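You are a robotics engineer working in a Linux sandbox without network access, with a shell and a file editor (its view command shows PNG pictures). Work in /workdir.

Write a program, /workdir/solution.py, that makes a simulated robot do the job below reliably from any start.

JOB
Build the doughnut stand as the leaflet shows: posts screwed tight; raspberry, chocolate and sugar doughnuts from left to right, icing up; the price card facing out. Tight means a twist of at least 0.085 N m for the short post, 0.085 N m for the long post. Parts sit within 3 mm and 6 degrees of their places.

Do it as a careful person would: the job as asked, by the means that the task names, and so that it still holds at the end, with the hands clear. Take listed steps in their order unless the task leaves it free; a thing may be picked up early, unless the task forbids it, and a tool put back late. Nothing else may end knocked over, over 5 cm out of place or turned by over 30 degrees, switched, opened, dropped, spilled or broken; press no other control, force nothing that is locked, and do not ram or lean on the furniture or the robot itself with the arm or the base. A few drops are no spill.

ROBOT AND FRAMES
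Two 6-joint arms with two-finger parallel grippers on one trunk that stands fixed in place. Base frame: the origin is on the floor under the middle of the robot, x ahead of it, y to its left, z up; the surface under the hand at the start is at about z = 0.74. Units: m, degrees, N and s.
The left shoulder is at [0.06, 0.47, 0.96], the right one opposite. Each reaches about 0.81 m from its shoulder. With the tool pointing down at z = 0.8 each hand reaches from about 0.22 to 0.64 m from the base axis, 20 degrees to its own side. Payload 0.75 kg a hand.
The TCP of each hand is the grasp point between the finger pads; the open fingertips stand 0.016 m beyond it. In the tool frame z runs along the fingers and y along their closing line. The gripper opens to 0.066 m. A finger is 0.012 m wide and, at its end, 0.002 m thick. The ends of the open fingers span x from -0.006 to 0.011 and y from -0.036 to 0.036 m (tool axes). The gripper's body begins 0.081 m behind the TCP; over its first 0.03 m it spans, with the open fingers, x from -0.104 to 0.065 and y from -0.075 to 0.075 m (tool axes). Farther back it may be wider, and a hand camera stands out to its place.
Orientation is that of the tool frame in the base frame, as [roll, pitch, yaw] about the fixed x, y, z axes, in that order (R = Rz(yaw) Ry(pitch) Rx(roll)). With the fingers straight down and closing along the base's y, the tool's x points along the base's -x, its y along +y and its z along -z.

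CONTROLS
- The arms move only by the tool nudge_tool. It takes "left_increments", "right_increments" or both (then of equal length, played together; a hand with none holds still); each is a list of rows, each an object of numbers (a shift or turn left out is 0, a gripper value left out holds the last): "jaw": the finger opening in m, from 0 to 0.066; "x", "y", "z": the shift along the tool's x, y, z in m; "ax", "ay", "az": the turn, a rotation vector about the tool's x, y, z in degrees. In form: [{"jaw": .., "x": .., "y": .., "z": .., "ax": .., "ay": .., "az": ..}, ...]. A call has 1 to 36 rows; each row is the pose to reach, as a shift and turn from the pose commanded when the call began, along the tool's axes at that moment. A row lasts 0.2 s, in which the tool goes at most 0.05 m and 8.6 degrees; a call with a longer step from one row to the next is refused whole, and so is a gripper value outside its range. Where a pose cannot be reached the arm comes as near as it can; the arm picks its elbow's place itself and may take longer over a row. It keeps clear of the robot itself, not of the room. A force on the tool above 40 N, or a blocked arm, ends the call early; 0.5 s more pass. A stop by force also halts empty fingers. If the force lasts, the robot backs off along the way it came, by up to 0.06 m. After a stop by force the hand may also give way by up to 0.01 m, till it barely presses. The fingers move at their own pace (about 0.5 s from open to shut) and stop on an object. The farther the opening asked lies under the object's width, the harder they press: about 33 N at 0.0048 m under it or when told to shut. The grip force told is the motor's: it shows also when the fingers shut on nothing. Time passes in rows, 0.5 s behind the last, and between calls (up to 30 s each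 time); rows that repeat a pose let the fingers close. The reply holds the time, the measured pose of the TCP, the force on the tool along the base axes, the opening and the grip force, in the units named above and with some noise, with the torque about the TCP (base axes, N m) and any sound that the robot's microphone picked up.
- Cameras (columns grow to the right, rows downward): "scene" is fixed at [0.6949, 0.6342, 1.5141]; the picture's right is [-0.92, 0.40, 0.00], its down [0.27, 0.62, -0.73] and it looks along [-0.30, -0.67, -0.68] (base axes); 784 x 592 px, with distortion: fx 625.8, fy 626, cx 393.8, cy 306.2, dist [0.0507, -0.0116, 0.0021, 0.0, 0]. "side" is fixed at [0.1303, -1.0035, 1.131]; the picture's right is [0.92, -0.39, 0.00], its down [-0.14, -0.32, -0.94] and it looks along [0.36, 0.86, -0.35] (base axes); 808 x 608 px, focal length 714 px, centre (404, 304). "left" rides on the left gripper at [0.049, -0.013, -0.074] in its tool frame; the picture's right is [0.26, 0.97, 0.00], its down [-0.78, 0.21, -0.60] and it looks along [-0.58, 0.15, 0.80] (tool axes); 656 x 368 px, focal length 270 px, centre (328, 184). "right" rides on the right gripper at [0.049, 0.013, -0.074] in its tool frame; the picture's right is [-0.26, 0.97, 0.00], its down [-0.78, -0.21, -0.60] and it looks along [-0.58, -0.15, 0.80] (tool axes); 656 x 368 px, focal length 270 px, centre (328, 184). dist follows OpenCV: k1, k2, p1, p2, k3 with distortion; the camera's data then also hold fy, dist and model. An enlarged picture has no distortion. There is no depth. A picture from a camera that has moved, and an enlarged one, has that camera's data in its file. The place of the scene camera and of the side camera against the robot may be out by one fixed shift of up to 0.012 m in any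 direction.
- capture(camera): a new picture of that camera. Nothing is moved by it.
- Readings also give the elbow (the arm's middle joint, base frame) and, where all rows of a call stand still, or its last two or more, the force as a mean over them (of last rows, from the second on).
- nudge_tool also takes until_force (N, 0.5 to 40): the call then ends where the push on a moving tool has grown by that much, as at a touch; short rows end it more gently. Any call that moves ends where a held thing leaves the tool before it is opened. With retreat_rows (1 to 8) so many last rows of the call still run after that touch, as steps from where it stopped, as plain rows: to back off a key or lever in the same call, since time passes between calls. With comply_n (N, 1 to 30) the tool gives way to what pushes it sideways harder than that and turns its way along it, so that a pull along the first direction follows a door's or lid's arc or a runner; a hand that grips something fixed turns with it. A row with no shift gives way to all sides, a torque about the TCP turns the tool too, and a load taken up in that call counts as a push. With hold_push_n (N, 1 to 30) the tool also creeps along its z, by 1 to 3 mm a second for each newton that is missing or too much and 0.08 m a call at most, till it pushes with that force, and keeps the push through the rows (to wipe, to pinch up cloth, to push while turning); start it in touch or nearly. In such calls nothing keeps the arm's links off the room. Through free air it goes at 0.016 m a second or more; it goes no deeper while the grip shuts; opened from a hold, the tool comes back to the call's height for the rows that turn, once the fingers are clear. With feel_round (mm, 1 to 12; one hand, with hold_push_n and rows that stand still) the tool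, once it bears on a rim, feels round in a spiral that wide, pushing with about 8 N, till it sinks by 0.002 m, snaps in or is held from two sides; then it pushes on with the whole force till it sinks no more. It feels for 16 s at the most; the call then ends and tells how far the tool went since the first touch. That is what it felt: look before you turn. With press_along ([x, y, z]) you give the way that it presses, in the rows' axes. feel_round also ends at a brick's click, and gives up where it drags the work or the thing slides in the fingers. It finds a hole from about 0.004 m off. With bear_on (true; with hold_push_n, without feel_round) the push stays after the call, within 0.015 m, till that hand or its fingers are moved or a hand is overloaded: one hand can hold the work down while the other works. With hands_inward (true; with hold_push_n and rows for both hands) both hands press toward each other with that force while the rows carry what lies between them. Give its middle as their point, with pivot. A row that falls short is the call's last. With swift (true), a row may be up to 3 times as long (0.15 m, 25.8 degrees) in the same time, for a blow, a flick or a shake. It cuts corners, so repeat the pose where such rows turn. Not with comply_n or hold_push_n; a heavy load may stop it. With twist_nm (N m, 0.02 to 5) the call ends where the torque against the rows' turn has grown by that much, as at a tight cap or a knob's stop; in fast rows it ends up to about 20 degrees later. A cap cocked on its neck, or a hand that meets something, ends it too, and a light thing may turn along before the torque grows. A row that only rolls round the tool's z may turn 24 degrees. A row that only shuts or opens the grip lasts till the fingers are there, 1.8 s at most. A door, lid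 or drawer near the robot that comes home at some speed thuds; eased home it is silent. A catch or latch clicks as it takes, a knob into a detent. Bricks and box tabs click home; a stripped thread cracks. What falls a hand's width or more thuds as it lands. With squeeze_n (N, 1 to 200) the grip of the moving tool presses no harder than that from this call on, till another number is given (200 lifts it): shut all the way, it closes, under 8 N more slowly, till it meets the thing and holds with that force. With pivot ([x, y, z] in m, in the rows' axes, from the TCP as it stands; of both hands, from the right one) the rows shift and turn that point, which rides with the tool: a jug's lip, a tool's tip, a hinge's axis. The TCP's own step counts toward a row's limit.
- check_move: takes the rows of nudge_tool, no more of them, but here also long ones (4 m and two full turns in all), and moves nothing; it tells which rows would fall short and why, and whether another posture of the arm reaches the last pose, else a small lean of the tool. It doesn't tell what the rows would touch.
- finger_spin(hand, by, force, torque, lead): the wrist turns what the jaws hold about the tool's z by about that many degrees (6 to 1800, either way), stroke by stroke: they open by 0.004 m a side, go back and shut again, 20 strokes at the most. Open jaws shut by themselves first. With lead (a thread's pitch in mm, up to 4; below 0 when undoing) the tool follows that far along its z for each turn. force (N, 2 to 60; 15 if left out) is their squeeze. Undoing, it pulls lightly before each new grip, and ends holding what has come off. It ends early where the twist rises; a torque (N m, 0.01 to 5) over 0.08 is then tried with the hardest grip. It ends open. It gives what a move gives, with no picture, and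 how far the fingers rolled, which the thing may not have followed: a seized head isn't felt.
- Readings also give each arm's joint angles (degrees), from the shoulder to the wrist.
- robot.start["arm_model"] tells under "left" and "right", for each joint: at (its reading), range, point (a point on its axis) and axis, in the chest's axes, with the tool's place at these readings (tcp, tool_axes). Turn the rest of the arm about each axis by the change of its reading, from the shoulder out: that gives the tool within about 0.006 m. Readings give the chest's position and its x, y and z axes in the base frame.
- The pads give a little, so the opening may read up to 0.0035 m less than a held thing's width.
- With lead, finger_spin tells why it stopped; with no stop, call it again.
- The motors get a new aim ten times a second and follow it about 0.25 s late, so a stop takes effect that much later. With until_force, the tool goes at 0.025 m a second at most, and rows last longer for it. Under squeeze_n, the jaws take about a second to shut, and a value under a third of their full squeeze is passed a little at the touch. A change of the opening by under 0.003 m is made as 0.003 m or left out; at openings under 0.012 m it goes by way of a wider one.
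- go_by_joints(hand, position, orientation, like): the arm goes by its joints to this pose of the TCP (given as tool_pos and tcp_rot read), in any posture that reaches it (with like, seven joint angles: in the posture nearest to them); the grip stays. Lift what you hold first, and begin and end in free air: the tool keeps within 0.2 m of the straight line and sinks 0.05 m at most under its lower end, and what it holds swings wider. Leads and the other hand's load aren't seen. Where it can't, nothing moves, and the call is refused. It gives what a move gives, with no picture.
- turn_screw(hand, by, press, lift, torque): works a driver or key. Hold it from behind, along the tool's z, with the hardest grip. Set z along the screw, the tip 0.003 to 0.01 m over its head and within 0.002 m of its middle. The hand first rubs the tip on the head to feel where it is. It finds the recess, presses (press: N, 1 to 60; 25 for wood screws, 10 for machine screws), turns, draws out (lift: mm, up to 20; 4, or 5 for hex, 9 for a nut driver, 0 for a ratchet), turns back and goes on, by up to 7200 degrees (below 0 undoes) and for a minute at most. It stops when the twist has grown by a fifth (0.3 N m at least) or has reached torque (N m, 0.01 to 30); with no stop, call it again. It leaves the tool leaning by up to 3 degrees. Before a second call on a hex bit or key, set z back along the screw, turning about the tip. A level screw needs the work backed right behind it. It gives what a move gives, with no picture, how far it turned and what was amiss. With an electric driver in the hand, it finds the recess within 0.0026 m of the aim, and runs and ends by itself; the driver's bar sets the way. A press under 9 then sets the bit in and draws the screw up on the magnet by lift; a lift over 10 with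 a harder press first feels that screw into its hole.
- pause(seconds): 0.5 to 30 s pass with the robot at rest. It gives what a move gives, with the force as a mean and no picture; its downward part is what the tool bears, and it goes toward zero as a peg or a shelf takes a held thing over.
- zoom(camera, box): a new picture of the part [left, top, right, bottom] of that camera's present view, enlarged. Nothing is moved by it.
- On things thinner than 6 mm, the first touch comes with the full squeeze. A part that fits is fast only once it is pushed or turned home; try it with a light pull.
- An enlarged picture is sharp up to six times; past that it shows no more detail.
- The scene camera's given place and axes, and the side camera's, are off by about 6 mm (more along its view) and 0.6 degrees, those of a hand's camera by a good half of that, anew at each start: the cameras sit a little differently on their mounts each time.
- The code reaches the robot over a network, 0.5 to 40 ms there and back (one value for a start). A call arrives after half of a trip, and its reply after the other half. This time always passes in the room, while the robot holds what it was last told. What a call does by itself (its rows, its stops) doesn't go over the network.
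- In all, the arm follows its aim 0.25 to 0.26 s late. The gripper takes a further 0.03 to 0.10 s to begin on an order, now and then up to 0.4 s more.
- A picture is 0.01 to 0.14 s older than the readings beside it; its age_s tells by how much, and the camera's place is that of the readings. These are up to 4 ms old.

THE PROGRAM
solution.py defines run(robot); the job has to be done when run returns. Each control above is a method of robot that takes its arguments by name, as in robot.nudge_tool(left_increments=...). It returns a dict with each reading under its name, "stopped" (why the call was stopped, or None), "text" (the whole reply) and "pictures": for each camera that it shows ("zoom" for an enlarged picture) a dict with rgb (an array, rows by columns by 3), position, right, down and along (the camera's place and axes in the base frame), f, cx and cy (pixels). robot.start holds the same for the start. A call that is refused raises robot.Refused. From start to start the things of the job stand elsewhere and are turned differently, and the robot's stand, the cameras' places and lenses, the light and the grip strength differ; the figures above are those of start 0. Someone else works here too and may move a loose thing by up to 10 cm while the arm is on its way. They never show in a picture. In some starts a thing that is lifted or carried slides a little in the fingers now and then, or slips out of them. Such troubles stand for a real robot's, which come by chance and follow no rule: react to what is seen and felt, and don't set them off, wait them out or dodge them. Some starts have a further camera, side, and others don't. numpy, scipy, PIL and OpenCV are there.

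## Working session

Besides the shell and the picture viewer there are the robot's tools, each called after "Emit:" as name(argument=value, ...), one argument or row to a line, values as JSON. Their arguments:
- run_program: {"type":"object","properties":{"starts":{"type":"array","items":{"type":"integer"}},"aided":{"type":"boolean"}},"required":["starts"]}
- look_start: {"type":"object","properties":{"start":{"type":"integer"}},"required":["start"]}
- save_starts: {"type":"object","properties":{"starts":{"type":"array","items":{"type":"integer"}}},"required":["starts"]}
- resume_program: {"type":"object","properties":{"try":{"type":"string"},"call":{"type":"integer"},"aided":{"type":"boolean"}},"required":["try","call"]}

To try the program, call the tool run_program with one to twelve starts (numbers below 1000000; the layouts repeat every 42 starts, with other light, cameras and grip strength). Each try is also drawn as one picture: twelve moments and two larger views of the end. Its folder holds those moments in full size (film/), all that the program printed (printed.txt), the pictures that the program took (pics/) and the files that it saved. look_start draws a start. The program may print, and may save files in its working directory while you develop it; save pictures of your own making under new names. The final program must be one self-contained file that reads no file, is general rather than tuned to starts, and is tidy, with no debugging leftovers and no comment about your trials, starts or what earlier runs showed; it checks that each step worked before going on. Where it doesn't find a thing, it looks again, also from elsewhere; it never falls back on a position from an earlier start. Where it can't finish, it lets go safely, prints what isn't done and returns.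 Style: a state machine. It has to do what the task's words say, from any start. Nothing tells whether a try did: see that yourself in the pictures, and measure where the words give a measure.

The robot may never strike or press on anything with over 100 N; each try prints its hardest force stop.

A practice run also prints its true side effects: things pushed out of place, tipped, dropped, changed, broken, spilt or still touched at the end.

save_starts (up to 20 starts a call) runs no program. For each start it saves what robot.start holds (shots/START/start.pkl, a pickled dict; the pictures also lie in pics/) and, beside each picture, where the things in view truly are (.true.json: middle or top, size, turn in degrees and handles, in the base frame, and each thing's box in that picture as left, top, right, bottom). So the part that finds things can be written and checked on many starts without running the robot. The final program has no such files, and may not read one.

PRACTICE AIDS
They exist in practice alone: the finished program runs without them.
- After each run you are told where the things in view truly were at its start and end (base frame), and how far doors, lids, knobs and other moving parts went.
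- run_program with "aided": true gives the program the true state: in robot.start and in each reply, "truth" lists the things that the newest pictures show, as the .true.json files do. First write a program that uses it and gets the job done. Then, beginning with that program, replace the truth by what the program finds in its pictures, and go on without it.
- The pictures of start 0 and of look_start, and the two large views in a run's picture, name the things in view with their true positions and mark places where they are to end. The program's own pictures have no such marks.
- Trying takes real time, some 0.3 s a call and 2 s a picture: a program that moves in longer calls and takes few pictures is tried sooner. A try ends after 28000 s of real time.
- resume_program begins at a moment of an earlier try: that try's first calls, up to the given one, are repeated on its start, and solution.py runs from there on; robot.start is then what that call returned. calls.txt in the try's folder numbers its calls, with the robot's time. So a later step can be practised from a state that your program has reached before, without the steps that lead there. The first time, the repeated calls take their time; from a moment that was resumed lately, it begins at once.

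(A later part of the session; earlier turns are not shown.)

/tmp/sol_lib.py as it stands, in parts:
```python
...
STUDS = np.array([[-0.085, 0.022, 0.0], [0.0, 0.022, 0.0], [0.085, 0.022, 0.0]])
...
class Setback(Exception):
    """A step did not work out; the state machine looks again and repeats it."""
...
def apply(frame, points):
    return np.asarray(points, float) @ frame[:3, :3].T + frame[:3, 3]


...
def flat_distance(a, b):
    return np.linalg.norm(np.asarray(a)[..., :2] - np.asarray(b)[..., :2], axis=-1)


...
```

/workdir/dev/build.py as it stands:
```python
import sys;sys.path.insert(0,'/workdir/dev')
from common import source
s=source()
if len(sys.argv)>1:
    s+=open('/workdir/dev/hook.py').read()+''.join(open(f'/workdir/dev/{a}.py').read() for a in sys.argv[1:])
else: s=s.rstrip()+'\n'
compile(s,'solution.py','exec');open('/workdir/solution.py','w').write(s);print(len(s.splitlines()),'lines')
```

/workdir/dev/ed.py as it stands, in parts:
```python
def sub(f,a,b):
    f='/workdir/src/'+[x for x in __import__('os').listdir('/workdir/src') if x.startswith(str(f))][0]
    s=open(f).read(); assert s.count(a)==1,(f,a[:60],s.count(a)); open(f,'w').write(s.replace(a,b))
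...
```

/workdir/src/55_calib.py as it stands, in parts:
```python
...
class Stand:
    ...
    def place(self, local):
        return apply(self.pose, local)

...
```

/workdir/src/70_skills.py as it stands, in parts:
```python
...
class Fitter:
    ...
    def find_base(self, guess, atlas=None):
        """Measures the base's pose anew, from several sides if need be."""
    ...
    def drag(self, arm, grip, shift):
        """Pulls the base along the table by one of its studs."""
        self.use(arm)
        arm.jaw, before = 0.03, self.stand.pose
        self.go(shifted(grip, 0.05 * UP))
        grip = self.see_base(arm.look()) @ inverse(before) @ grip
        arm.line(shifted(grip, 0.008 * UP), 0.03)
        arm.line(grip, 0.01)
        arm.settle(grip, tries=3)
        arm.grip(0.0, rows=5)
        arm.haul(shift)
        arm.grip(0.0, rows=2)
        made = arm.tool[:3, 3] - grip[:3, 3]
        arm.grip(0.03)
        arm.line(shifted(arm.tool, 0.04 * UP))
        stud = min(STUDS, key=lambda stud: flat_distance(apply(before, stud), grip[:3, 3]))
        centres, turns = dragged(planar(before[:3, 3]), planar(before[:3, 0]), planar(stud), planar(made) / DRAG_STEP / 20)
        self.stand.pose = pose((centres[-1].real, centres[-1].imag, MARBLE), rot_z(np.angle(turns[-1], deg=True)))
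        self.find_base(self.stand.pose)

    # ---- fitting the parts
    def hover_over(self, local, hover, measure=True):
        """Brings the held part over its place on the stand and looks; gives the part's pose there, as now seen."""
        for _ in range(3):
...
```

```bash
cd /workdir; cat src/50_stand.py src/55_calib.py; cat dev/common.py dev/show.py dev/resume.py dev/ed.py
```

```text
# ---------------------------------------------------------------- the marble base, and calibration on it
EDGE_ROUNDING = 0.0006
SLAB_SHAPE = block(np.r_[-SLAB[:2] / 2, -SLAB[2]] + EDGE_ROUNDING, np.r_[SLAB[:2] / 2, 0.0] - EDGE_ROUNDING)
VEIN_CELL = 0.0005
VEIN_GRID = np.stack(np.meshgrid(np.arange(-0.145, 0.145, VEIN_CELL), np.arange(-0.075, 0.075, VEIN_CELL), [0.0],
                                 indexing="ij"), -1)[:, :, 0]


def rate_slab(view):
    return view.white, view.ground


def vein_image(view, camera):
    """The marble's top as seen from above: its veins, and where it is in plain sight."""
    pixels = view.project(VEIN_GRID, camera)
    grey = np.log(view.sample(view.rgb.mean(2, dtype=np.float32), pixels) + 20.0)
    clear = (view.sample(view.white * view.open, pixels) > 0.5).astype(np.uint8)
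    clear = cv2.morphologyEx(clear, cv2.MORPH_CLOSE, np.ones((5, 5), np.uint8)) > 0
    clear &= np.all(np.abs(VEIN_GRID[..., :2]) < SLAB[:2] / 2 - 0.003, axis=-1)
    for stud in STUDS:
        slant = (stud - camera[:3, 3])[:2] * STUD_HEIGHT / max(camera[2, 3] - STUD_HEIGHT, 0.02)
        clear &= flat_distance(VEIN_GRID, stud[:2] + slant / 2) > np.linalg.norm(slant) / 2 + 0.005
    weight = clear.astype(np.float32)
    level = cv2.GaussianBlur(grey * weight, (0, 0), 8) / (cv2.GaussianBlur(weight, (0, 0), 8) + 1e-4)
    return (cv2.GaussianBlur(grey, (0, 0), 1) - level) * weight, weight


def match_veins(view, camera, veins, reach):
    """Points of the marble and their pixels, by matching patches of its veins."""
    image, weight = (np.pad(layer, reach) for layer in vein_image(view, camera))
    half, points, seen = 16, [], []
    for i in range(half + 20, veins.shape[0] - half - 20, half):
        for j in range(half + 20, veins.shape[1] - half - 20, half):
            patch = veins[i - half:i + half + 1, j - half:j + half + 1]
            window = np.s_[i - half:i + half + 1 + 2 * reach, j - half:j + half + 1 + 2 * reach]
            if np.isnan(patch).any() or patch.std() < 0.02 or weight[window].sum() < 0.95 * patch.size:
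                continue
            match = cv2.matchTemplate(image[window], patch, cv2.TM_CCOEFF_NORMED)
            a, b = np.unravel_index(match.argmax(), match.shape)
            if match[a, b] < 0.75 or not (0 < a < 2 * reach and 0 < b < 2 * reach):
                continue
            near = match[a - 1:a + 2, b - 1:b + 2]
            mixed = (near[2, 2] + near[0, 0] - near[0, 2] - near[2, 0]) / 4
            curve = [[near[0, 1] - 2 * near[1, 1] + near[2, 1], mixed], [mixed, near[1, 0] - 2 * near[1, 1] + near[1, 2]]]
            if np.linalg.eigvalsh(curve)[1] > -0.004:
                continue
            fine = np.linalg.solve(curve, [(near[0, 1] - near[2, 1]) / 2, (near[1, 0] - near[1, 2]) / 2])
            points.append(VEIN_GRID[i, j])
            seen.append(VEIN_GRID[i, j] + np.r_[np.array([a, b]) - reach + np.clip(fine, -1, 1), 0.0] * VEIN_CELL)
    return np.array(points), view.project(np.reshape(seen, (-1, 3)), camera)


def fit_veins(view, guess, veins, spread, reaches=(16, 4)):
    """The slab's pose that makes its veins fit the view, and the number of patches that agree."""
    spread, state, camera, agreeing = np.asarray(spread, float), np.zeros(6), view.pose, 0
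    for reach in reaches:
        points, pixels = match_veins(view, inverse(guess @ from_twist(state * spread)) @ camera, veins, reach)
        if len(points) < 6:
            return guess, 0

        def residuals(x, noise):
            placed = apply(guess @ from_twist(x * spread), points)
            scaled = (view.project(placed, camera) - pixels).ravel() / noise
            return np.r_[np.sign(scaled) * np.sqrt(np.log1p(scaled ** 2)), x]

        fine = 0.3 * view.focal / 270
        for noise in (0.5 * reach * fine, fine):
            fit = least_squares(residuals, state, args=(noise,), method="lm", max_nfev=150)
            state = fit.x
        agreeing = int(np.sum(np.abs(fit.fun[:-6]).reshape(-1, 2).max(1) < 1.5))
    return guess @ from_twist(state * spread), agreeing


def fingertip_edges(views):
    """Points along the two fingertips, and the pixels and normals of their edges in the views."""
    sample = views[0]
    brightest = np.max([view.smooth.mean(2) for view in views], axis=0)
    mount = sample.arm.mount()
    points, hits, normals = [], [], []
    for side in (-1, 1):
        tips = np.array([[x, side * WIDE_OPEN / 2, FINGERTIP[2]] for x in np.linspace(0.001, 0.006, 5)])
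        pixels = sample.project(tips, mount)
        along = (pixels[-1] - pixels[0]) / np.linalg.norm(pixels[-1] - pixels[0])
        normal = np.array([along[1], -along[0]]) * side
        steps = np.arange(-30, 30.1, 0.5)
        profile = sample.sample(brightest, pixels[:, None] + steps[None, :, None] * normal).mean(0)
        rise = np.gradient(profile)
        top = int(np.clip(rise.argmax(), 3, len(steps) - 4))
        edge = np.average(steps[top - 3:top + 4], weights=np.maximum(rise[top - 3:top + 4], 1e-6))
        points.append(tips[2])
        hits.append(pixels[2] + edge * normal)
        normals.append(normal)
    return np.array(points), np.array(hits), np.array(normals)


ERROR_SPREAD = np.array([1.0, 1.0, 1.0, 3.0, 3.0, 3.0, 0.1, 0.15, 0.3, 0.004, 0.004, 0.006, 0.4, 0.4, 0.4])
SIGHTING_NOISE = np.array([0.00025, 0.00025, 0.0005, 0.12, 0.12, 0.06])


def calibrate(arms, sightings, stands, tips):
    """Fits the arms' errors and the slab's poses to the sightings (arm, joints, camera on the slab, pose number)."""
    def unpack(x):
        errors = {arm: x[15 * k:15 * k + 15] * ERROR_SPREAD for k, arm in enumerate(arms)}
        moves = x[15 * len(arms):].reshape(-1, 3) * (0.05, 0.05, 10.0)
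        return errors, [stand @ pose((dx, dy, 0.0), rot_z(turn)) for stand, (dx, dy, turn) in zip(stands, moves)]

    def residuals(x):
        errors, slabs = unpack(x)
        parts = [x]
        for arm, q, camera, number in sightings:
            miss = to_twist(inverse(slabs[number]) @ arm.tool_at(q, errors[arm]) @ arm.mount(errors[arm]) @ inverse(camera))
            scaled = miss / SIGHTING_NOISE
            parts.append(scaled / (1 + scaled @ scaled / 40) ** 0.25)
        for view, (points, hits, normals) in tips:
            placed = view.project(points, view.arm.mount(errors[view.arm]))
            parts.append(np.sum((placed - hits) * normals, axis=1) / 0.7)
        return np.concatenate(parts)

    start = np.r_[np.concatenate([arm.errors / ERROR_SPREAD for arm in arms]), np.zeros(3 * len(stands))]
    fit = least_squares(residuals, start, method="lm", max_nfev=40 * len(start))
    errors, slabs = unpack(fit.x)
    for arm in arms:
        arm.errors = errors[arm]
    return slabs, np.sqrt(np.mean(fit.fun[len(start):] ** 2))


def calibration_poses(arm, stand, obstacles, count):
    """Views of the slab that tell most about the arm's errors, in a short order."""
    random, points, choices = np.random.default_rng(0), hand_points(WIDE_OPEN), []
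    bearing, corners = heading(stand[:3, 3] - arm.shoulder), apply(stand, SLAB_SHAPE)
    for _ in range(6000):
        rotation = (tool_rotation(bearing + random.uniform(-70, 70), random.uniform(-15, 50))
                    @ rot_z(random.uniform(-160, 160)))
        tool = tool_seeing(arm, stand[:3, 3], random.uniform(0.21, 0.36), rotation, random.uniform(70, 130))
        camera = tool @ arm.mount()
        q = arm.joints_for(tool)
        if q is None or q[4] < 20 or q[2] < 30:
            continue
        sight = camera[:3, 3] - stand[:3, 3]
        local = apply(inverse(camera), corners)
        if (lean(sight / np.linalg.norm(sight)) < 50 and np.min(local[:, 1] / local[:, 2]) > -0.80
                and clearance(apply(tool, points), obstacles) > 0.03):
            choices.append(q)
        if len(choices) == 200:
            break
    slopes = []
    for q in choices:
        back = inverse(arm.tool_at(q) @ arm.mount()) @ stand
        moves = [inverse(stand) @ arm.tool_at(q, errors) @ arm.mount(errors) @ back
                 for errors in arm.errors + 0.1 * np.diag(ERROR_SPREAD)]
        own = np.array([to_twist(move) for move in moves]).T / 0.1
        slopes.append(np.hstack([own, np.diag((0.01, 0.01, 0, 0, 0, 2.0))[:, [0, 1, 5]]]) / SIGHTING_NOISE[:, None])
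    known, chosen = np.eye(18), []
    while len(chosen) < min(count, len(choices)):
        gains = [np.linalg.slogdet(known + slope.T @ slope)[1] * (k not in chosen) for k, slope in enumerate(slopes)]
        chosen.append(int(np.argmax(gains)))
        known += slopes[chosen[-1]].T @ slopes[chosen[-1]]
    left, order = [choices[k] for k in chosen], [arm.q]
    while left:
        order.append(left.pop(int(np.argmin([np.abs(q - order[-1]).max() for q in left]))))
    return order[1:]


class Stand:
    """The marble base: where it is, what its veins look like, and the sightings that calibrate the arms."""

    def __init__(self, arms):
        self.arms, self.poses, self.veins = arms, [], None
        self.sightings, self.tips, self.pose = [], {}, None

    def place(self, local):
        return apply(self.pose, local)

    def locate(self, view, guess):
        """The slab's pose as this view alone shows it, or None."""
        for attempt in range(2):
            start = spot_slab(Atlas([view]))[0] if attempt else guess
            if start is None:
                return None
            found, support = fit_shape([view], SLAB_SHAPE, start, (0.03, 0.03, 0.02, 5, 5, 8), rate_slab,
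                                       (0.035, 0.015, 0.006, 0.003, 0.002), count=200)
            if self.veins is None and support > 0.75 and abs(wrap(heading(found[:, 0]) - heading(guess[:, 0]))) < 30:
                return found
            if self.veins is not None and support > 0.4:
                found, agreeing = fit_veins(view, found, self.veins, (0.01, 0.01, 0.01, 3, 3, 3), (8, 3))
                if agreeing >= 25:
                    return found
        return None

    def track(self, view):
        """The slab's pose as it shows from here, which takes out what is left of the arm's errors; None if unseen."""
        found, agreeing = fit_veins(view, self.pose, self.veins, (0.004, 0.004, 0.001, 0.01, 0.01, 0.4))
        return found if agreeing >= 8 else None

    def learn_veins(self, views, cameras):
        """Merges the views into one picture of the veins; returns the cameras, now placed by it."""
        for _ in range(2):
            images = [vein_image(view, camera) for view, camera in zip(views, cameras)]
            weight = sum(weight for _, weight in images)
            veins = sum(image for image, _ in images) / np.maximum(weight, 1)
            self.veins = np.where(weight > 0, veins, np.nan).astype(np.float32)
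            cameras = [inverse(fit_veins(view, view.pose @ inverse(camera), self.veins, (0.01, 0.01, 0.01, 3, 3, 3),
                                         (5,))[0]) @ view.pose for view, camera in zip(views, cameras)]
        return cameras

    def calibrate_on(self, views, guess, moved=True):
        """Adds views of the slab where it now lies, and fits the arms and its pose anew."""
        seen = [(view, self.locate(view, guess)) for view in views]
        cameras = [inverse(found) @ view.pose for view, found in seen if found is not None]
        views = [view for view, found in seen if found is not None]
        if len(views) < 0.6 * len(seen):
            raise Setback("the base does not show where it was expected")
        if self.veins is None:
            cameras = self.learn_veins(views, cameras)
        arm = views[0].arm
        if arm not in self.tips:
            self.tips[arm] = (views[0], fingertip_edges(views))
        poses = self.poses + [guess] * moved
        sightings = self.sightings + [(arm, view.q, camera, len(poses) - 1) for view, camera in zip(views, cameras)]
        poses, misfit = calibrate(list(self.tips), sightings, poses, self.tips.values())
        self.sightings, self.poses, self.pose = sightings, poses, poses[-1]
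        return misfit


import glob,pickle,sys,json,os
import numpy as np
np.set_printoptions(precision=2,suppress=True,linewidth=200)
def source(parts=None):
    return ''.join(open(f).read() for f in sorted(glob.glob('/workdir/src/*.py')) if parts is None or int(os.path.basename(f)[:2])<=parts)
def lib(g,parts=None):
    src=source(parts);open('/tmp/sol_lib.py','w').write(src);exec(compile(src,'/tmp/sol_lib.py','exec'),g)
class Stub:
    class Refused(Exception):pass
    def __init__(s,n):s.start=pickle.load(open(f'/workdir/shots/{n}/start.pkl','rb'))
TRUTH=pickle.load(open('/workdir/dev/truth.pkl','rb'))

import cv2
class Run:
    """A logged try: views rebuilt offline."""
    def __init__(s,path,g,own_errors=True):
        s.path=path if '/' in path else f'/workdir/runs/{path}' if os.path.isdir(f'/workdir/runs/{path}') else sorted(glob.glob(f'/workdir/runs/{path}*'))[-1]
        s.log=pickle.load(open(s.path+'/log.pkl','rb'));s.n=int(s.path.split('start')[-1]);s.g=g
        s.robot=Stub(s.n%42 if s.n%42<32 else 0)
        s.entries=[e for e in s.log if e['kind']=='view'];s.notes=[e for e in s.log if e['kind']=='note'];s.calls=[e for e in s.log if e['kind']=='call']
        s.arms={h:g['Arm'](s.robot,h) for h in('left','right')}
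        for h,a in s.arms.items():
            es=[e for e in s.entries if e['hand']==h]
            if es:a.errors=es[-1]['errors'].copy()
    def rgb(s,i):return cv2.imdecode(np.frombuffer(s.entries[i]['png'],np.uint8),1)[...,::-1].copy()
    def view(s,i,then=False):
        e=s.entries[i];a=s.arms[e['hand']] if e['hand'] else None
        if a:
            a.q=e['q'];a.opening=e['opening'];a.table_tint=e['tint']
            if then:a.errors=e['errors'].copy()
        v=s.g['View'](dict(e['meta'],rgb=s.rgb(i)),a);v.index=i;return v
    def tagged(s,tag):return [e['index'] for e in s.entries if e['tag']==tag]
def sheet(ims,out,cols=3,w=520,labels=None):
    res=[]
    for k,im in enumerate(ims):
        im=np.asarray(im)
        if im.ndim==2:im=np.dstack([np.clip(im*255 if im.dtype!=np.uint8 else im,0,255).astype(np.uint8)]*3)
        im=cv2.resize(im[...,::-1].copy(),(w,int(im.shape[0]*w/im.shape[1])),interpolation=cv2.INTER_AREA if im.shape[1]>w else cv2.INTER_CUBIC)
        cv2.putText(im,str(labels[k] if labels else k),(4,14),0,0.5,(0,255,255),1);res.append(im)
    rows=[]
    for i in range(0,len(res),cols):
        r=res[i:i+cols];h=max(x.shape[0] for x in r)
        rows.append(np.hstack([np.pad(x,((0,h-x.shape[0]),(0,0),(0,0))) for x in r]+[np.zeros((h,w,3),np.uint8)]*(cols-len(r))))
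    cv2.imwrite('/workdir/out/'+out,np.vstack(rows))
# show.py run cols width idx|a-b|tag ...
from common import *
lib(globals())
r=Run(sys.argv[1],globals());idx=[]
for a in sys.argv[4:]:
    if a[0].isdigit():
        p=a.split('-');idx+=list(range(int(p[0]),int(p[-1])+1))
    else:idx+=r.tagged(a)
idx=[i for i in idx if i<len(r.entries)]
sheet([r.rgb(i) for i in idx],'a.png',int(sys.argv[2]),int(sys.argv[3]),[f"{i} {r.entries[i]['tag']}" for i in idx])
# resume.py RUN CALL [experiments]: builds solution.py that goes on from the last snapshot at or before CALL
import sys,pickle,zlib,base64,glob;sys.path.insert(0,'/workdir/dev')
import numpy as np
from common import source
def build(snap,names):
    blob=base64.b64encode(zlib.compress(pickle.dumps(snap))).decode()
    s=source()+open('/workdir/dev/hook.py').read()+f'\nimport zlib,base64\nSNAP=pickle.loads(zlib.decompress(base64.b64decode("{blob}")))\n'+''.join(open(f'/workdir/dev/{a}.py').read() for a in names)
    compile(s,'solution.py','exec');open('/workdir/solution.py','w').write(s);print('resume at call',snap['call'],snap.get('state'),len(s)//1000,'kB')
if __name__=='__main__':
    log=pickle.load(open(sorted(glob.glob(f'/workdir/runs/{sys.argv[1]}*'))[-1]+'/log.pkl','rb'))
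    snap=[e for e in log if e.get('what')=='snap' and e['call']<=int(sys.argv[2])][-1]
    snap['bench']['veins']=[e for e in log if e.get('what')=='bench'][-1]['veins'].astype(np.float16)
    build(snap,sys.argv[3:])
def sub(f,a,b):
    f='/workdir/src/'+[x for x in __import__('os').listdir('/workdir/src') if x.startswith(str(f))][0]
    s=open(f).read(); assert s.count(a)==1,(f,a[:60],s.count(a)); open(f,'w').write(s.replace(a,b))
def cut(f,a,b,new):
    f='/workdir/src/'+[x for x in __import__('os').listdir('/workdir/src') if x.startswith(str(f))][0]
    s=open(f).read();i=s.index(a);j=s.index(b,i);open(f,'w').write(s[:i]+new+s[j:])
```

```bash
cd /workdir/dev; cat > /tmp/e.py <<'EOF'
from ed import *
sub(70,'''        self.find_base(self.stand.pose)

    # ---- fitting the parts''','''        self.find_base(self.stand.pose)
        if np.max(flat_distance(apply(before, STUDS), self.stand.place(STUDS))) < 0.005:
            raise Setback("the base does not follow the pull")

    # ---- fitting the parts''')
EOF
PYTHONPATH=. python3 /tmp/e.py; cd ..; python3 dev/build.py none
```

```text
2295 lines
```

Emit:
run_program(
  starts=[0,6,7,9,10,11,14,15],
)

```text
start 0: the program ran to its end; ended at 1304 s after 895 calls; force stops 0; side effects: none; picture: runs/033_start0/film.png
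truly, at the start (base frame, m): marble stand base middle [0.43, -0.06, 0.762], turned -79.0 degrees; price card middle [0.292, 0.256, 0.775], turned -67.0 degrees; slate disc middle [0.318, 0.363, 0.744], turned -24.0 degrees; mini raspberry doughnut middle [0.407, -0.419, 0.756], turned 86.0 degrees; mini raspberry doughnut middle [0.653, -0.346, 0.75], turned 78.0 degrees; mini raspberry doughnut middle [0.283, -0.552, 0.754], turned -113.0 degrees; slate disc middle [0.572, 0.033, 0.744], turned 9.0 degrees; mini chocolate doughnut middle [0.322, -0.436, 0.756], turned 80.0 degrees; mini chocolate doughnut middle [0.497, -0.34, 0.756], turned -6.0 degrees; mini chocolate doughnut middle [0.486, -0.509, 0.756], turned 61.0 degrees; mini chocolate doughnut middle [0.412, -0.334, 0.756], turned 128.0 degrees; slate disc middle [0.289, 0.062, 0.744], turned -77.0 degrees; mini sugar doughnut middle [0.401, -0.503, 0.756], turned -165.0 degrees; mini sugar doughnut middle [0.57, -0.515, 0.756], turned -98.0 degrees; mini sugar doughnut middle [0.491, -0.424, 0.756], turned -31.0 degrees; short post middle [0.433, 0.268, 0.79], turned -83.0 degrees
truly, at the end (base frame, m): marble stand base middle [0.365, 0.001, 0.762], turned -59.0 degrees; price card middle [0.324, -0.023, 0.791], turned -59.0 degrees; slate disc middle [0.341, 0.085, 0.772], turned -43.0 degrees; mini raspberry doughnut middle [0.341, 0.086, 0.787], turned 127.0 degrees; mini raspberry doughnut middle [0.342, 0.085, 0.829], turned 121.0 degrees; mini raspberry doughnut middle [0.338, 0.087, 0.808], turned 69.0 degrees; slate disc middle [0.428, -0.06, 0.772], turned 6.0 degrees; mini chocolate doughnut middle [0.384, 0.012, 0.85], turned 72.0 degrees; mini chocolate doughnut middle [0.384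, 0.013, 0.829], turned 26.0 degrees; mini chocolate doughnut middle [0.384, 0.014, 0.808], turned 123.0 degrees; mini chocolate doughnut middle [0.383, 0.013, 0.787], turned 169.0 degrees; slate disc middle [0.384, 0.012, 0.772], turned -67.0 degrees; mini sugar doughnut middle [0.428, -0.061, 0.787], turned -52.0 degrees; mini sugar doughnut middle [0.428, -0.06, 0.808], turned 14.0 degrees; mini sugar doughnut middle [0.427, -0.06, 0.829], turned 80.0 degrees; short post middle [0.428, -0.061, 0.819], turned -125.0 degrees
calls 895 t 1304.5 views 147 cpu 46 MB 428

start 6: the program ran to its end; ended at 1692 s after 1110 calls; force stops 0; side effects: none; picture: runs/033_start6/film.png
truly, at the start (base frame, m): marble stand base middle [0.506, 0.077, 0.762], turned -98.0 degrees; price card middle [0.395, 0.36, 0.775], turned -96.0 degrees; slate disc middle [0.632, 0.323, 0.744], turned 6.0 degrees; mini raspberry doughnut middle [0.427, -0.264, 0.756], turned 91.0 degrees; mini raspberry doughnut middle [0.597, -0.262, 0.756], turned 158.0 degrees; mini raspberry doughnut middle [0.289, -0.398, 0.753], turned 131.0 degrees; slate disc middle [0.416, 0.515, 0.744], turned 32.0 degrees; mini chocolate doughnut middle [0.342, -0.265, 0.756], turned -68.0 degrees; mini chocolate doughnut middle [0.511, -0.178, 0.756], turned -1.0 degrees; mini chocolate doughnut middle [0.513, -0.348, 0.756], turned 66.0 degrees; mini chocolate doughnut middle [0.426, -0.179, 0.756], turned 133.0 degrees; slate disc middle [0.362, 0.151, 0.744], turned -111.0 degrees; mini sugar doughnut middle [0.413, -0.384, 0.756], turned -28.0 degrees; mini sugar doughnut middle [0.628, -0.397, 0.755], turned 34.0 degrees; mini sugar doughnut middle [0.512, -0.263, 0.756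], turned -26.0 degrees; short post middle [0.541, 0.379, 0.79], turned -98.0 degrees
truly, at the end (base frame, m): marble stand base middle [0.44, 0.138, 0.762], turned -99.0 degrees; price card middle [0.393, 0.146, 0.791], turned -99.0 degrees; slate disc middle [0.449, 0.05, 0.772], turned 19.0 degrees; mini raspberry doughnut middle [0.474, 0.219, 0.787], turned 113.0 degrees; mini raspberry doughnut middle [0.475, 0.219, 0.829], turned -145.0 degrees; mini raspberry doughnut middle [0.476, 0.219, 0.808], turned 180.0 degrees; slate disc middle [0.462, 0.134, 0.772], turned -16.0 degrees; mini chocolate doughnut middle [0.461, 0.133, 0.808], turned -47.0 degrees; mini chocolate doughnut middle [0.464, 0.135, 0.829], turned 32.0 degrees; mini chocolate doughnut middle [0.463, 0.138, 0.85], turned 105.0 degrees; mini chocolate doughnut middle [0.464, 0.133, 0.787], turned 147.0 degrees; slate disc middle [0.475, 0.219, 0.772], turned -120.0 degrees; mini sugar doughnut middle [0.446, 0.051, 0.808], turned 113.0 degrees; mini sugar doughnut middle [0.447, 0.051, 0.829], turned -104.0 degrees; mini sugar doughnut middle [0.447, 0.05, 0.787], turned 105.0 degrees; short post middle [0.475, 0.218, 0.819], turned -144.0 degrees
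1332s Setback in DOUGHNUTS: there is no room to fit the sugar
1346s Setback in DOUGHNUTS: there is no room to fit the sugar
calls 1110 t 1692.1 views 185 cpu 65 MB 425

start 7: the program ran to its end; ended at 1533 s after 999 calls; force stops 0; side effects: none; picture: runs/033_start7/film.png
truly, at the start (base frame, m): marble stand base middle [0.413, -0.001, 0.762], turned -18.0 degrees; price card middle [0.278, 0.232, 0.775], turned -96.0 degrees; slate disc middle [0.439, 0.501, 0.744], turned 42.0 degrees; mini raspberry doughnut middle [0.395, -0.313, 0.756], turned 98.0 degrees; mini raspberry doughnut middle [0.563, -0.288, 0.756], turned 165.0 degrees; mini raspberry doughnut middle [0.303, -0.44, 0.756], turned -37.0 degrees; slate disc middle [0.655, 0.409, 0.744], turned 114.0 degrees; mini chocolate doughnut middle [0.311, -0.325, 0.756], turned -61.0 degrees; mini chocolate doughnut middle [0.466, -0.216, 0.756], turned 6.0 degrees; mini chocolate doughnut middle [0.491, -0.384, 0.756], turned 73.0 degrees; mini chocolate doughnut middle [0.382, -0.228, 0.756], turned 140.0 degrees; slate disc middle [0.409, 0.163, 0.744], turned 16.0 degrees; mini sugar doughnut middle [0.407, -0.397, 0.756], turned -153.0 degrees; mini sugar doughnut middle [0.612, -0.422, 0.754], turned -62.0 degrees; mini sugar doughnut middle [0.479, -0.3, 0.756], turned -19.0 degrees; short post middle [0.48, 0.334, 0.79], turned -60.0 degrees
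truly, at the end (base frame, m): marble stand base middle [0.386, 0.075, 0.762], turned 1.0 degrees; price card middle [0.387, 0.026, 0.791], turned 1.0 degrees; slate disc middle [0.385, 0.096, 0.772], turned -58.0 degrees; mini raspberry doughnut middle [0.301, 0.095, 0.808], turned 119.0 degrees; mini raspberry doughnut middle [0.3, 0.094, 0.787], turned -156.0 degrees; mini raspberry doughnut middle [0.3, 0.094, 0.829], turned 133.0 degrees; slate disc middle [0.471, 0.098, 0.772], turned -6.0 degrees; mini chocolate doughnut middle [0.386, 0.096, 0.808], turned -94.0 degrees; mini chocolate doughnut middle [0.387, 0.097, 0.829], turned 47.0 degrees; mini chocolate doughnut middle [0.385, 0.099, 0.85], turned 64.0 degrees; mini chocolate doughnut middle [0.386, 0.095, 0.787], turned -158.0 degrees; slate disc middle [0.3, 0.095, 0.772], turned -4.0 degrees; mini sugar doughnut middle [0.472, 0.097, 0.808], turned 177.0 degrees; mini sugar doughnut middle [0.471, 0.1, 0.829], turned 0.0 degrees; mini sugar doughnut middle [0.472, 0.099, 0.787], turned -47.0 degrees; short post middle [0.47, 0.098, 0.819], turned -33.0 degrees
calls 999 t 1533.3 views 161 cpu 56 MB 428

start 9: the program ran to its end; ended at 1577 s after 1027 calls; force stops 0; side effects: none; picture: runs/033_start9/film.png
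truly, at the start (base frame, m): marble stand base middle [0.459, 0.009, 0.762], turned 33.0 degrees; price card middle [0.436, 0.243, 0.775], turned -90.0 degrees; slate disc middle [0.525, 0.476, 0.744], turned 17.0 degrees; mini raspberry doughnut middle [0.398, -0.294, 0.756], turned 94.0 degrees; mini raspberry doughnut middle [0.594, -0.285, 0.756], turned -161.0 degrees; mini raspberry doughnut middle [0.296, -0.439, 0.754], turned 3.0 degrees; slate disc middle [0.34, 0.243, 0.744], turned -82.0 degrees; mini chocolate doughnut middle [0.313, -0.299, 0.756], turned -65.0 degrees; mini chocolate doughnut middle [0.477, -0.204, 0.756], turned 2.0 degrees; mini chocolate doughnut middle [0.488, -0.373, 0.756], turned 69.0 degrees; mini chocolate doughnut middle [0.392, -0.209, 0.756], turned 136.0 degrees; slate disc middle [0.455, 0.359, 0.744], turned -167.0 degrees; mini sugar doughnut middle [0.403, -0.379, 0.756], turned -157.0 degrees; mini sugar doughnut middle [0.66, -0.433, 0.75], turned -47.0 degrees; mini sugar doughnut middle [0.482, -0.288, 0.756], turned -23.0 degrees; short post middle [0.545, 0.324, 0.79], turned -90.0 degrees
truly, at the end (base frame, m): marble stand base middle [0.42, 0.1, 0.762], turned 14.0 degrees; price card middle [0.432, 0.054, 0.796], turned 13.0 degrees; slate disc middle [0.415, 0.121, 0.772], turned -29.0 degrees; mini raspberry doughnut middle [0.332, 0.1, 0.808], turned -157.0 degrees; mini raspberry doughnut middle [0.333, 0.101, 0.787], turned -116.0 degrees; mini raspberry doughnut middle [0.333, 0.099, 0.829], turned 172.0 degrees; slate disc middle [0.332, 0.102, 0.772], turned -109.0 degrees; mini chocolate doughnut middle [0.413, 0.122, 0.808], turned -81.0 degrees; mini chocolate doughnut middle [0.415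, 0.121, 0.829], turned 20.0 degrees; mini chocolate doughnut middle [0.414, 0.124, 0.85], turned 65.0 degrees; mini chocolate doughnut middle [0.417, 0.121, 0.787], turned -153.0 degrees; slate disc middle [0.497, 0.142, 0.772], turned -143.0 degrees; mini sugar doughnut middle [0.498, 0.141, 0.808], turned -173.0 degrees; mini sugar doughnut middle [0.498, 0.143, 0.829], turned -46.0 degrees; mini sugar doughnut middle [0.499, 0.142, 0.787], turned -41.0 degrees; short post middle [0.332, 0.102, 0.819], turned -86.0 degrees
949s Setback in DOUGHNUTS: there is no room to fit the raspberry
calls 1027 t 1576.9 views 157 cpu 55 MB 428

start 10: the program ran to its end; ended at 1353 s after 899 calls; force stops 0; side effects: none; picture: runs/033_start10/film.png
truly, at the start (base frame, m): marble stand base middle [0.48, 0.024, 0.762], turned 33.0 degrees; price card middle [0.376, 0.388, 0.775], turned -86.0 degrees; slate disc middle [0.368, 0.503, 0.744], turned 142.0 degrees; mini raspberry doughnut middle [0.39, -0.265, 0.756], turned 93.0 degrees; mini raspberry doughnut middle [0.559, -0.257, 0.756], turned 160.0 degrees; mini raspberry doughnut middle [0.309, -0.354, 0.756], turned -133.0 degrees; slate disc middle [0.557, 0.489, 0.744], turned 33.0 degrees; mini chocolate doughnut middle [0.305, -0.269, 0.756], turned -66.0 degrees; mini chocolate doughnut middle [0.47, -0.176, 0.756], turned 1.0 degrees; mini chocolate doughnut middle [0.479, -0.346, 0.756], turned 68.0 degrees; mini chocolate doughnut middle [0.385, -0.18, 0.756], turned 135.0 degrees; slate disc middle [0.402, 0.228, 0.744], turned 69.0 degrees; mini sugar doughnut middle [0.394, -0.35, 0.756], turned -158.0 degrees; mini sugar doughnut middle [0.696, -0.375, 0.75], turned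 -122.0 degrees; mini sugar doughnut middle [0.474, -0.261, 0.756], turned -24.0 degrees; short post middle [0.57, 0.336, 0.79], turned -59.0 degrees
truly, at the end (base frame, m): marble stand base middle [0.411, 0.094, 0.762], turned 36.0 degrees; price card middle [0.439, 0.055, 0.791], turned 36.0 degrees; slate disc middle [0.397, 0.112, 0.772], turned 77.0 degrees; mini raspberry doughnut middle [0.329, 0.061, 0.808], turned 109.0 degrees; mini raspberry doughnut middle [0.329, 0.062, 0.787], turned -152.0 degrees; mini raspberry doughnut middle [0.329, 0.062, 0.829], turned -28.0 degrees; slate disc middle [0.468, 0.161, 0.772], turned -62.0 degrees; mini chocolate doughnut middle [0.399, 0.112, 0.808], turned -72.0 degrees; mini chocolate doughnut middle [0.4, 0.111, 0.829], turned 37.0 degrees; mini chocolate doughnut middle [0.398, 0.113, 0.85], turned 94.0 degrees; mini chocolate doughnut middle [0.397, 0.111, 0.787], turned 131.0 degrees; slate disc middle [0.329, 0.063, 0.772], turned 64.0 degrees; mini sugar doughnut middle [0.467, 0.163, 0.808], turned -164.0 degrees; mini sugar doughnut middle [0.467, 0.16, 0.829], turned -67.0 degrees; mini sugar doughnut middle [0.469, 0.162, 0.787], turned -37.0 degrees; short post middle [0.329, 0.062, 0.819], turned -107.0 degrees
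calls 899 t 1353.2 views 153 cpu 52 MB 427

start 11: the program ran to its end; ended at 1680 s after 1107 calls; force stops 0; side effects: none; picture: runs/033_start11/film.png
truly, at the start (base frame, m): marble stand base middle [0.51, 0.03, 0.762], turned 18.0 degrees; price card middle [0.32, 0.208, 0.775], turned -121.0 degrees; slate disc middle [0.614, 0.288, 0.744], turned 62.0 degrees; mini raspberry doughnut middle [0.383, -0.304, 0.756], turned 90.0 degrees; mini raspberry doughnut middle [0.56, -0.278, 0.756], turned -10.0 degrees; mini raspberry doughnut middle [0.283, -0.427, 0.756], turned -114.0 degrees; slate disc middle [0.42, 0.282, 0.744], turned -115.0 degrees; mini chocolate doughnut middle [0.298, -0.303, 0.756], turned -69.0 degrees; mini chocolate doughnut middle [0.468, -0.219, 0.756], turned -2.0 degrees; mini chocolate doughnut middle [0.467, -0.389, 0.756], turned 65.0 degrees; mini chocolate doughnut middle [0.383, -0.219, 0.756], turned 132.0 degrees; slate disc middle [0.294, 0.031, 0.744], turned 121.0 degrees; mini sugar doughnut middle [0.382, -0.389, 0.756], turned -161.0 degrees; mini sugar doughnut middle [0.728, -0.239, 0.75], turned 4.0 degrees; mini sugar doughnut middle [0.468, -0.304, 0.756], turned -27.0 degrees; short post middle [0.519, 0.308, 0.79], turned -97.0 degrees
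truly, at the end (base frame, m): marble stand base middle [0.415, 0.157, 0.762], turned -11.0 degrees; price card middle [0.406, 0.11, 0.791], turned -10.0 degrees; slate disc middle [0.503, 0.163, 0.772], turned -35.0 degrees; mini raspberry doughnut middle [0.335, 0.198, 0.808], turned -179.0 degrees; mini raspberry doughnut middle [0.337, 0.197, 0.787], turned 5.0 degrees; mini raspberry doughnut middle [0.336, 0.197, 0.829], turned -77.0 degrees; slate disc middle [0.419, 0.178, 0.772], turned -175.0 degrees; mini chocolate doughnut middle [0.419, 0.178, 0.808], turned -16.0 degrees; mini chocolate doughnut middle [0.419, 0.177, 0.829], turned -20.0 degrees; mini chocolate doughnut middle [0.419, 0.178, 0.85], turned 84.0 degrees; mini chocolate doughnut middle [0.42, 0.182, 0.787], turned -168.0 degrees; slate disc middle [0.336, 0.195, 0.772], turned 83.0 degrees; mini sugar doughnut middle [0.504, 0.163, 0.808], turned 149.0 degrees; mini sugar doughnut middle [0.504, 0.164, 0.829], turned 2.0 degrees; mini sugar doughnut middle [0.503, 0.162, 0.787], turned -88.0 degrees; short post middle [0.336, 0.194, 0.819], turned 174.0 degrees
237s Setback in DISCS: a disc is not where it was
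377s Setback in DISCS: the left arm was stopped: stopped in row 5 (left hand): the held thing left the tool; the commanded pose is now the measured one
1180s Setback in DOUGHNUTS: the base is not where it was
1556s Setback in CARD: no card can be brought to the stand
calls 1107 t 1680.4 views 231 cpu 68 MB 424

start 14: the program ran to its end; ended at 833 s after 565 calls; force stops 0; side effects: none; picture: runs/033_start14/film.png
truly, at the start (base frame, m): marble stand base middle [0.51, 0.04, 0.762], turned -80.0 degrees; price card middle [0.332, 0.248, 0.775], turned -79.0 degrees; slate disc middle [0.692, 0.286, 0.744], turned 6.0 degrees; mini raspberry doughnut middle [0.485, -0.258, 0.756], turned 86.0 degrees; mini raspberry doughnut middle [0.672, -0.258, 0.756], turned 92.0 degrees; mini raspberry doughnut middle [0.446, -0.504, 0.75], turned 103.0 degrees; slate disc middle [0.456, 0.349, 0.744], turned -122.0 degrees; mini chocolate doughnut middle [0.4, -0.252, 0.756], turned -73.0 degrees; mini chocolate doughnut middle [0.576, -0.179, 0.756], turned -6.0 degrees; mini chocolate doughnut middle [0.563, -0.349, 0.756], turned 61.0 degrees; mini chocolate doughnut middle [0.491, -0.173, 0.756], turned 128.0 degrees; slate disc middle [0.646, 0.132, 0.744], turned -99.0 degrees; mini sugar doughnut middle [0.479, -0.343, 0.756], turned -165.0 degrees; mini sugar doughnut middle [0.667, -0.405, 0.755], turned 96.0 degrees; mini sugar doughnut middle [0.57, -0.264, 0.756], turned -31.0 degrees; short post middle [0.598, 0.325, 0.79], turned -93.0 degrees
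truly, at the end (base frame, m): marble stand base middle [0.444, 0.163, 0.762], turned -100.0 degrees; price card middle [0.332, 0.248, 0.775], turned -79.0 degrees; slate disc middle [0.692, 0.286, 0.744], turned 6.0 degrees; mini raspberry doughnut middle [0.485, -0.258, 0.756], turned 86.0 degrees; mini raspberry doughnut middle [0.672, -0.258, 0.756], turned 92.0 degrees; mini raspberry doughnut middle [0.446, -0.504, 0.75], turned 103.0 degrees; slate disc middle [0.48, 0.242, 0.772], turned -103.0 degrees; mini chocolate doughnut middle [0.4, -0.252, 0.756], turned -73.0 degrees; mini chocolate doughnut middle [0.576, -0.179, 0.756], turned -6.0 degrees; mini chocolate doughnut middle [0.563, -0.349, 0.756], turned 61.0 degrees; mini chocolate doughnut middle [0.491, -0.173, 0.756], turned 128.0 degrees; slate disc middle [0.466, 0.158, 0.772], turned -92.0 degrees; mini sugar doughnut middle [0.479, -0.343, 0.756], turned -165.0 degrees; mini sugar doughnut middle [0.667, -0.405, 0.755], turned 96.0 degrees; mini sugar doughnut middle [0.57, -0.264, 0.756], turned -31.0 degrees; short post middle [0.598, 0.325, 0.79], turned -93.0 degrees
331s Setback in DISCS: no disc can be brought to the stand
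389s Setback in DISCS: no disc can be brought to the stand
451s Setback in DISCS: no disc can be brought to the stand
515s Setback in DISCS: no disc can be brought to the stand
576s Setback in DISCS: no disc can be brought to the stand
639s Setback in DISCS: no disc can be brought to the stand
701s Setback in DISCS: no disc can be brought to the stand
763s Setback in DISCS: no disc can be brought to the stand
826s Setback in DISCS: no disc can be brought to the stand
calls 565 t 833.2 views 204 cpu 40 MB 428

start 15: the program ran to its end; ended at 1520 s after 1064 calls; force stops 0; side effects: none; picture: runs/033_start15/film.png
truly, at the start (base frame, m): marble stand base middle [0.478, -0.046, 0.762], turned 162.0 degrees; price card middle [0.38, 0.329, 0.775], turned -120.0 degrees; slate disc middle [0.395, 0.12, 0.744], turned -98.0 degrees; mini raspberry doughnut middle [0.435, -0.316, 0.756], turned 86.0 degrees; mini raspberry doughnut middle [0.635, -0.305, 0.756], turned -67.0 degrees; mini raspberry doughnut middle [0.287, -0.538, 0.75], turned -150.0 degrees; slate disc middle [0.548, 0.475, 0.744], turned 145.0 degrees; mini chocolate doughnut middle [0.35, -0.31, 0.756], turned -73.0 degrees; mini chocolate doughnut middle [0.526, -0.236, 0.756], turned -6.0 degrees; mini chocolate doughnut middle [0.515, -0.406, 0.756], turned 61.0 degrees; mini chocolate doughnut middle [0.441, -0.231, 0.756], turned 128.0 degrees; slate disc middle [0.303, 0.137, 0.744], turned 166.0 degrees; mini sugar doughnut middle [0.396, -0.448, 0.755], turned -155.0 degrees; mini sugar doughnut middle [0.643, -0.431, 0.756], turned 29.0 degrees; mini sugar doughnut middle [0.52, -0.321, 0.756], turned -31.0 degrees; short post middle [0.574, 0.285,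 0.79], turned -100.0 degrees
truly, at the end (base frame, m): marble stand base middle [0.378, 0.015, 0.762], turned 138.0 degrees; price card middle [0.41, 0.051, 0.791], turned 138.0 degrees; slate disc middle [0.3, 0.055, 0.772], turned -161.0 degrees; mini raspberry doughnut middle [0.427, -0.06, 0.787], turned 166.0 degrees; mini raspberry doughnut middle [0.427, -0.055, 0.829], turned -45.0 degrees; mini raspberry doughnut middle [0.428, -0.061, 0.808], turned -42.0 degrees; slate disc middle [0.363, -0.001, 0.772], turned 173.0 degrees; mini chocolate doughnut middle [0.363, -0.001, 0.787], turned -25.0 degrees; mini chocolate doughnut middle [0.363, -0.002, 0.808], turned 53.0 degrees; mini chocolate doughnut middle [0.362, -0.001, 0.85], turned 80.0 degrees; mini chocolate doughnut middle [0.363, 0.0, 0.829], turned 178.0 degrees; slate disc middle [0.425, -0.058, 0.772], turned 174.0 degrees; mini sugar doughnut middle [0.299, 0.055, 0.829], turned -164.0 degrees; mini sugar doughnut middle [0.298, 0.055, 0.808], turned 53.0 degrees; mini sugar doughnut middle [0.298, 0.054, 0.787], turned -51.0 degrees; short post middle [0.426, -0.058, 0.819], turned -94.0 degrees
163s Setback in PLACE_BASE: a disc is not where it was
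1358s Setback in DOUGHNUTS: the right arm was stopped: stopped in row 7 (right hand): the held thing left the tool; the commanded pose is now the measured one
calls 1064 t 1519.6 views 183 cpu 53 MB 427
```

```bash
cd /workdir; ls runs/033_start9 | head -20; cat runs/033_start9/printed.txt | head; head -c 600 runs/033_start9/calls.txt; ls runs/033_start9/film runs/033_start9/pics | head -30
```

```text
calls.txt
film
film.png
log.pkl
pics
printed.txt
solution.py
trace.txt
949s Setback in DOUGHNUTS: there is no room to fit the raspberry
calls 1027 t 1576.9 views 157 cpu 55 MB 428
1 0.8 s go_by_joints
2 4.5 s nudge_tool
3 5.2 s go_by_joints
4 9.0 s nudge_tool
5 9.0 s capture
6 11.6 s nudge_tool
7 11.6 s capture
8 13.7 s nudge_tool
9 13.7 s capture
10 16.1 s nudge_tool
11 16.1 s capture
12 18.3 s nudge_tool
13 18.3 s capture
14 20.6 s nudge_tool
15 20.7 s capture
16 23.8 s nudge_tool
17 23.9 s capture
18 26.0 s nudge_tool
19 26.0 s capture
20 28.6 s nudge_tool
21 28.6 s capture
22 32.6 s nudge_tool
23 32.6 s capture
24 35.4 s nudge_tool
25 35.4 s capture
26 39.6 s nudge_tool
27 39.6 s capture
28 43.8 s nudge_tool
29 43.8 s capture
30 51.6 s nudge_tool
31 56.3 s nudge_tooruns/033_start9/film:
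00_0s.png
01_60s.png
02_103s.png
03_173s.png
04_243s.png
05_374s.png
06_519s.png
07_752s.png
08_880s.png
09_1095s.png
10_1285s.png
11_1577s.png

runs/033_start9/pics:
000_left.json
000_left.png
000_right.json
000_right.png
000_scene.json
000_scene.png
000_side.json
000_side.png
006_left.json
006_left.png
009_left.json
009_left.png
011_left.json
011_left.png
013_left.json
```

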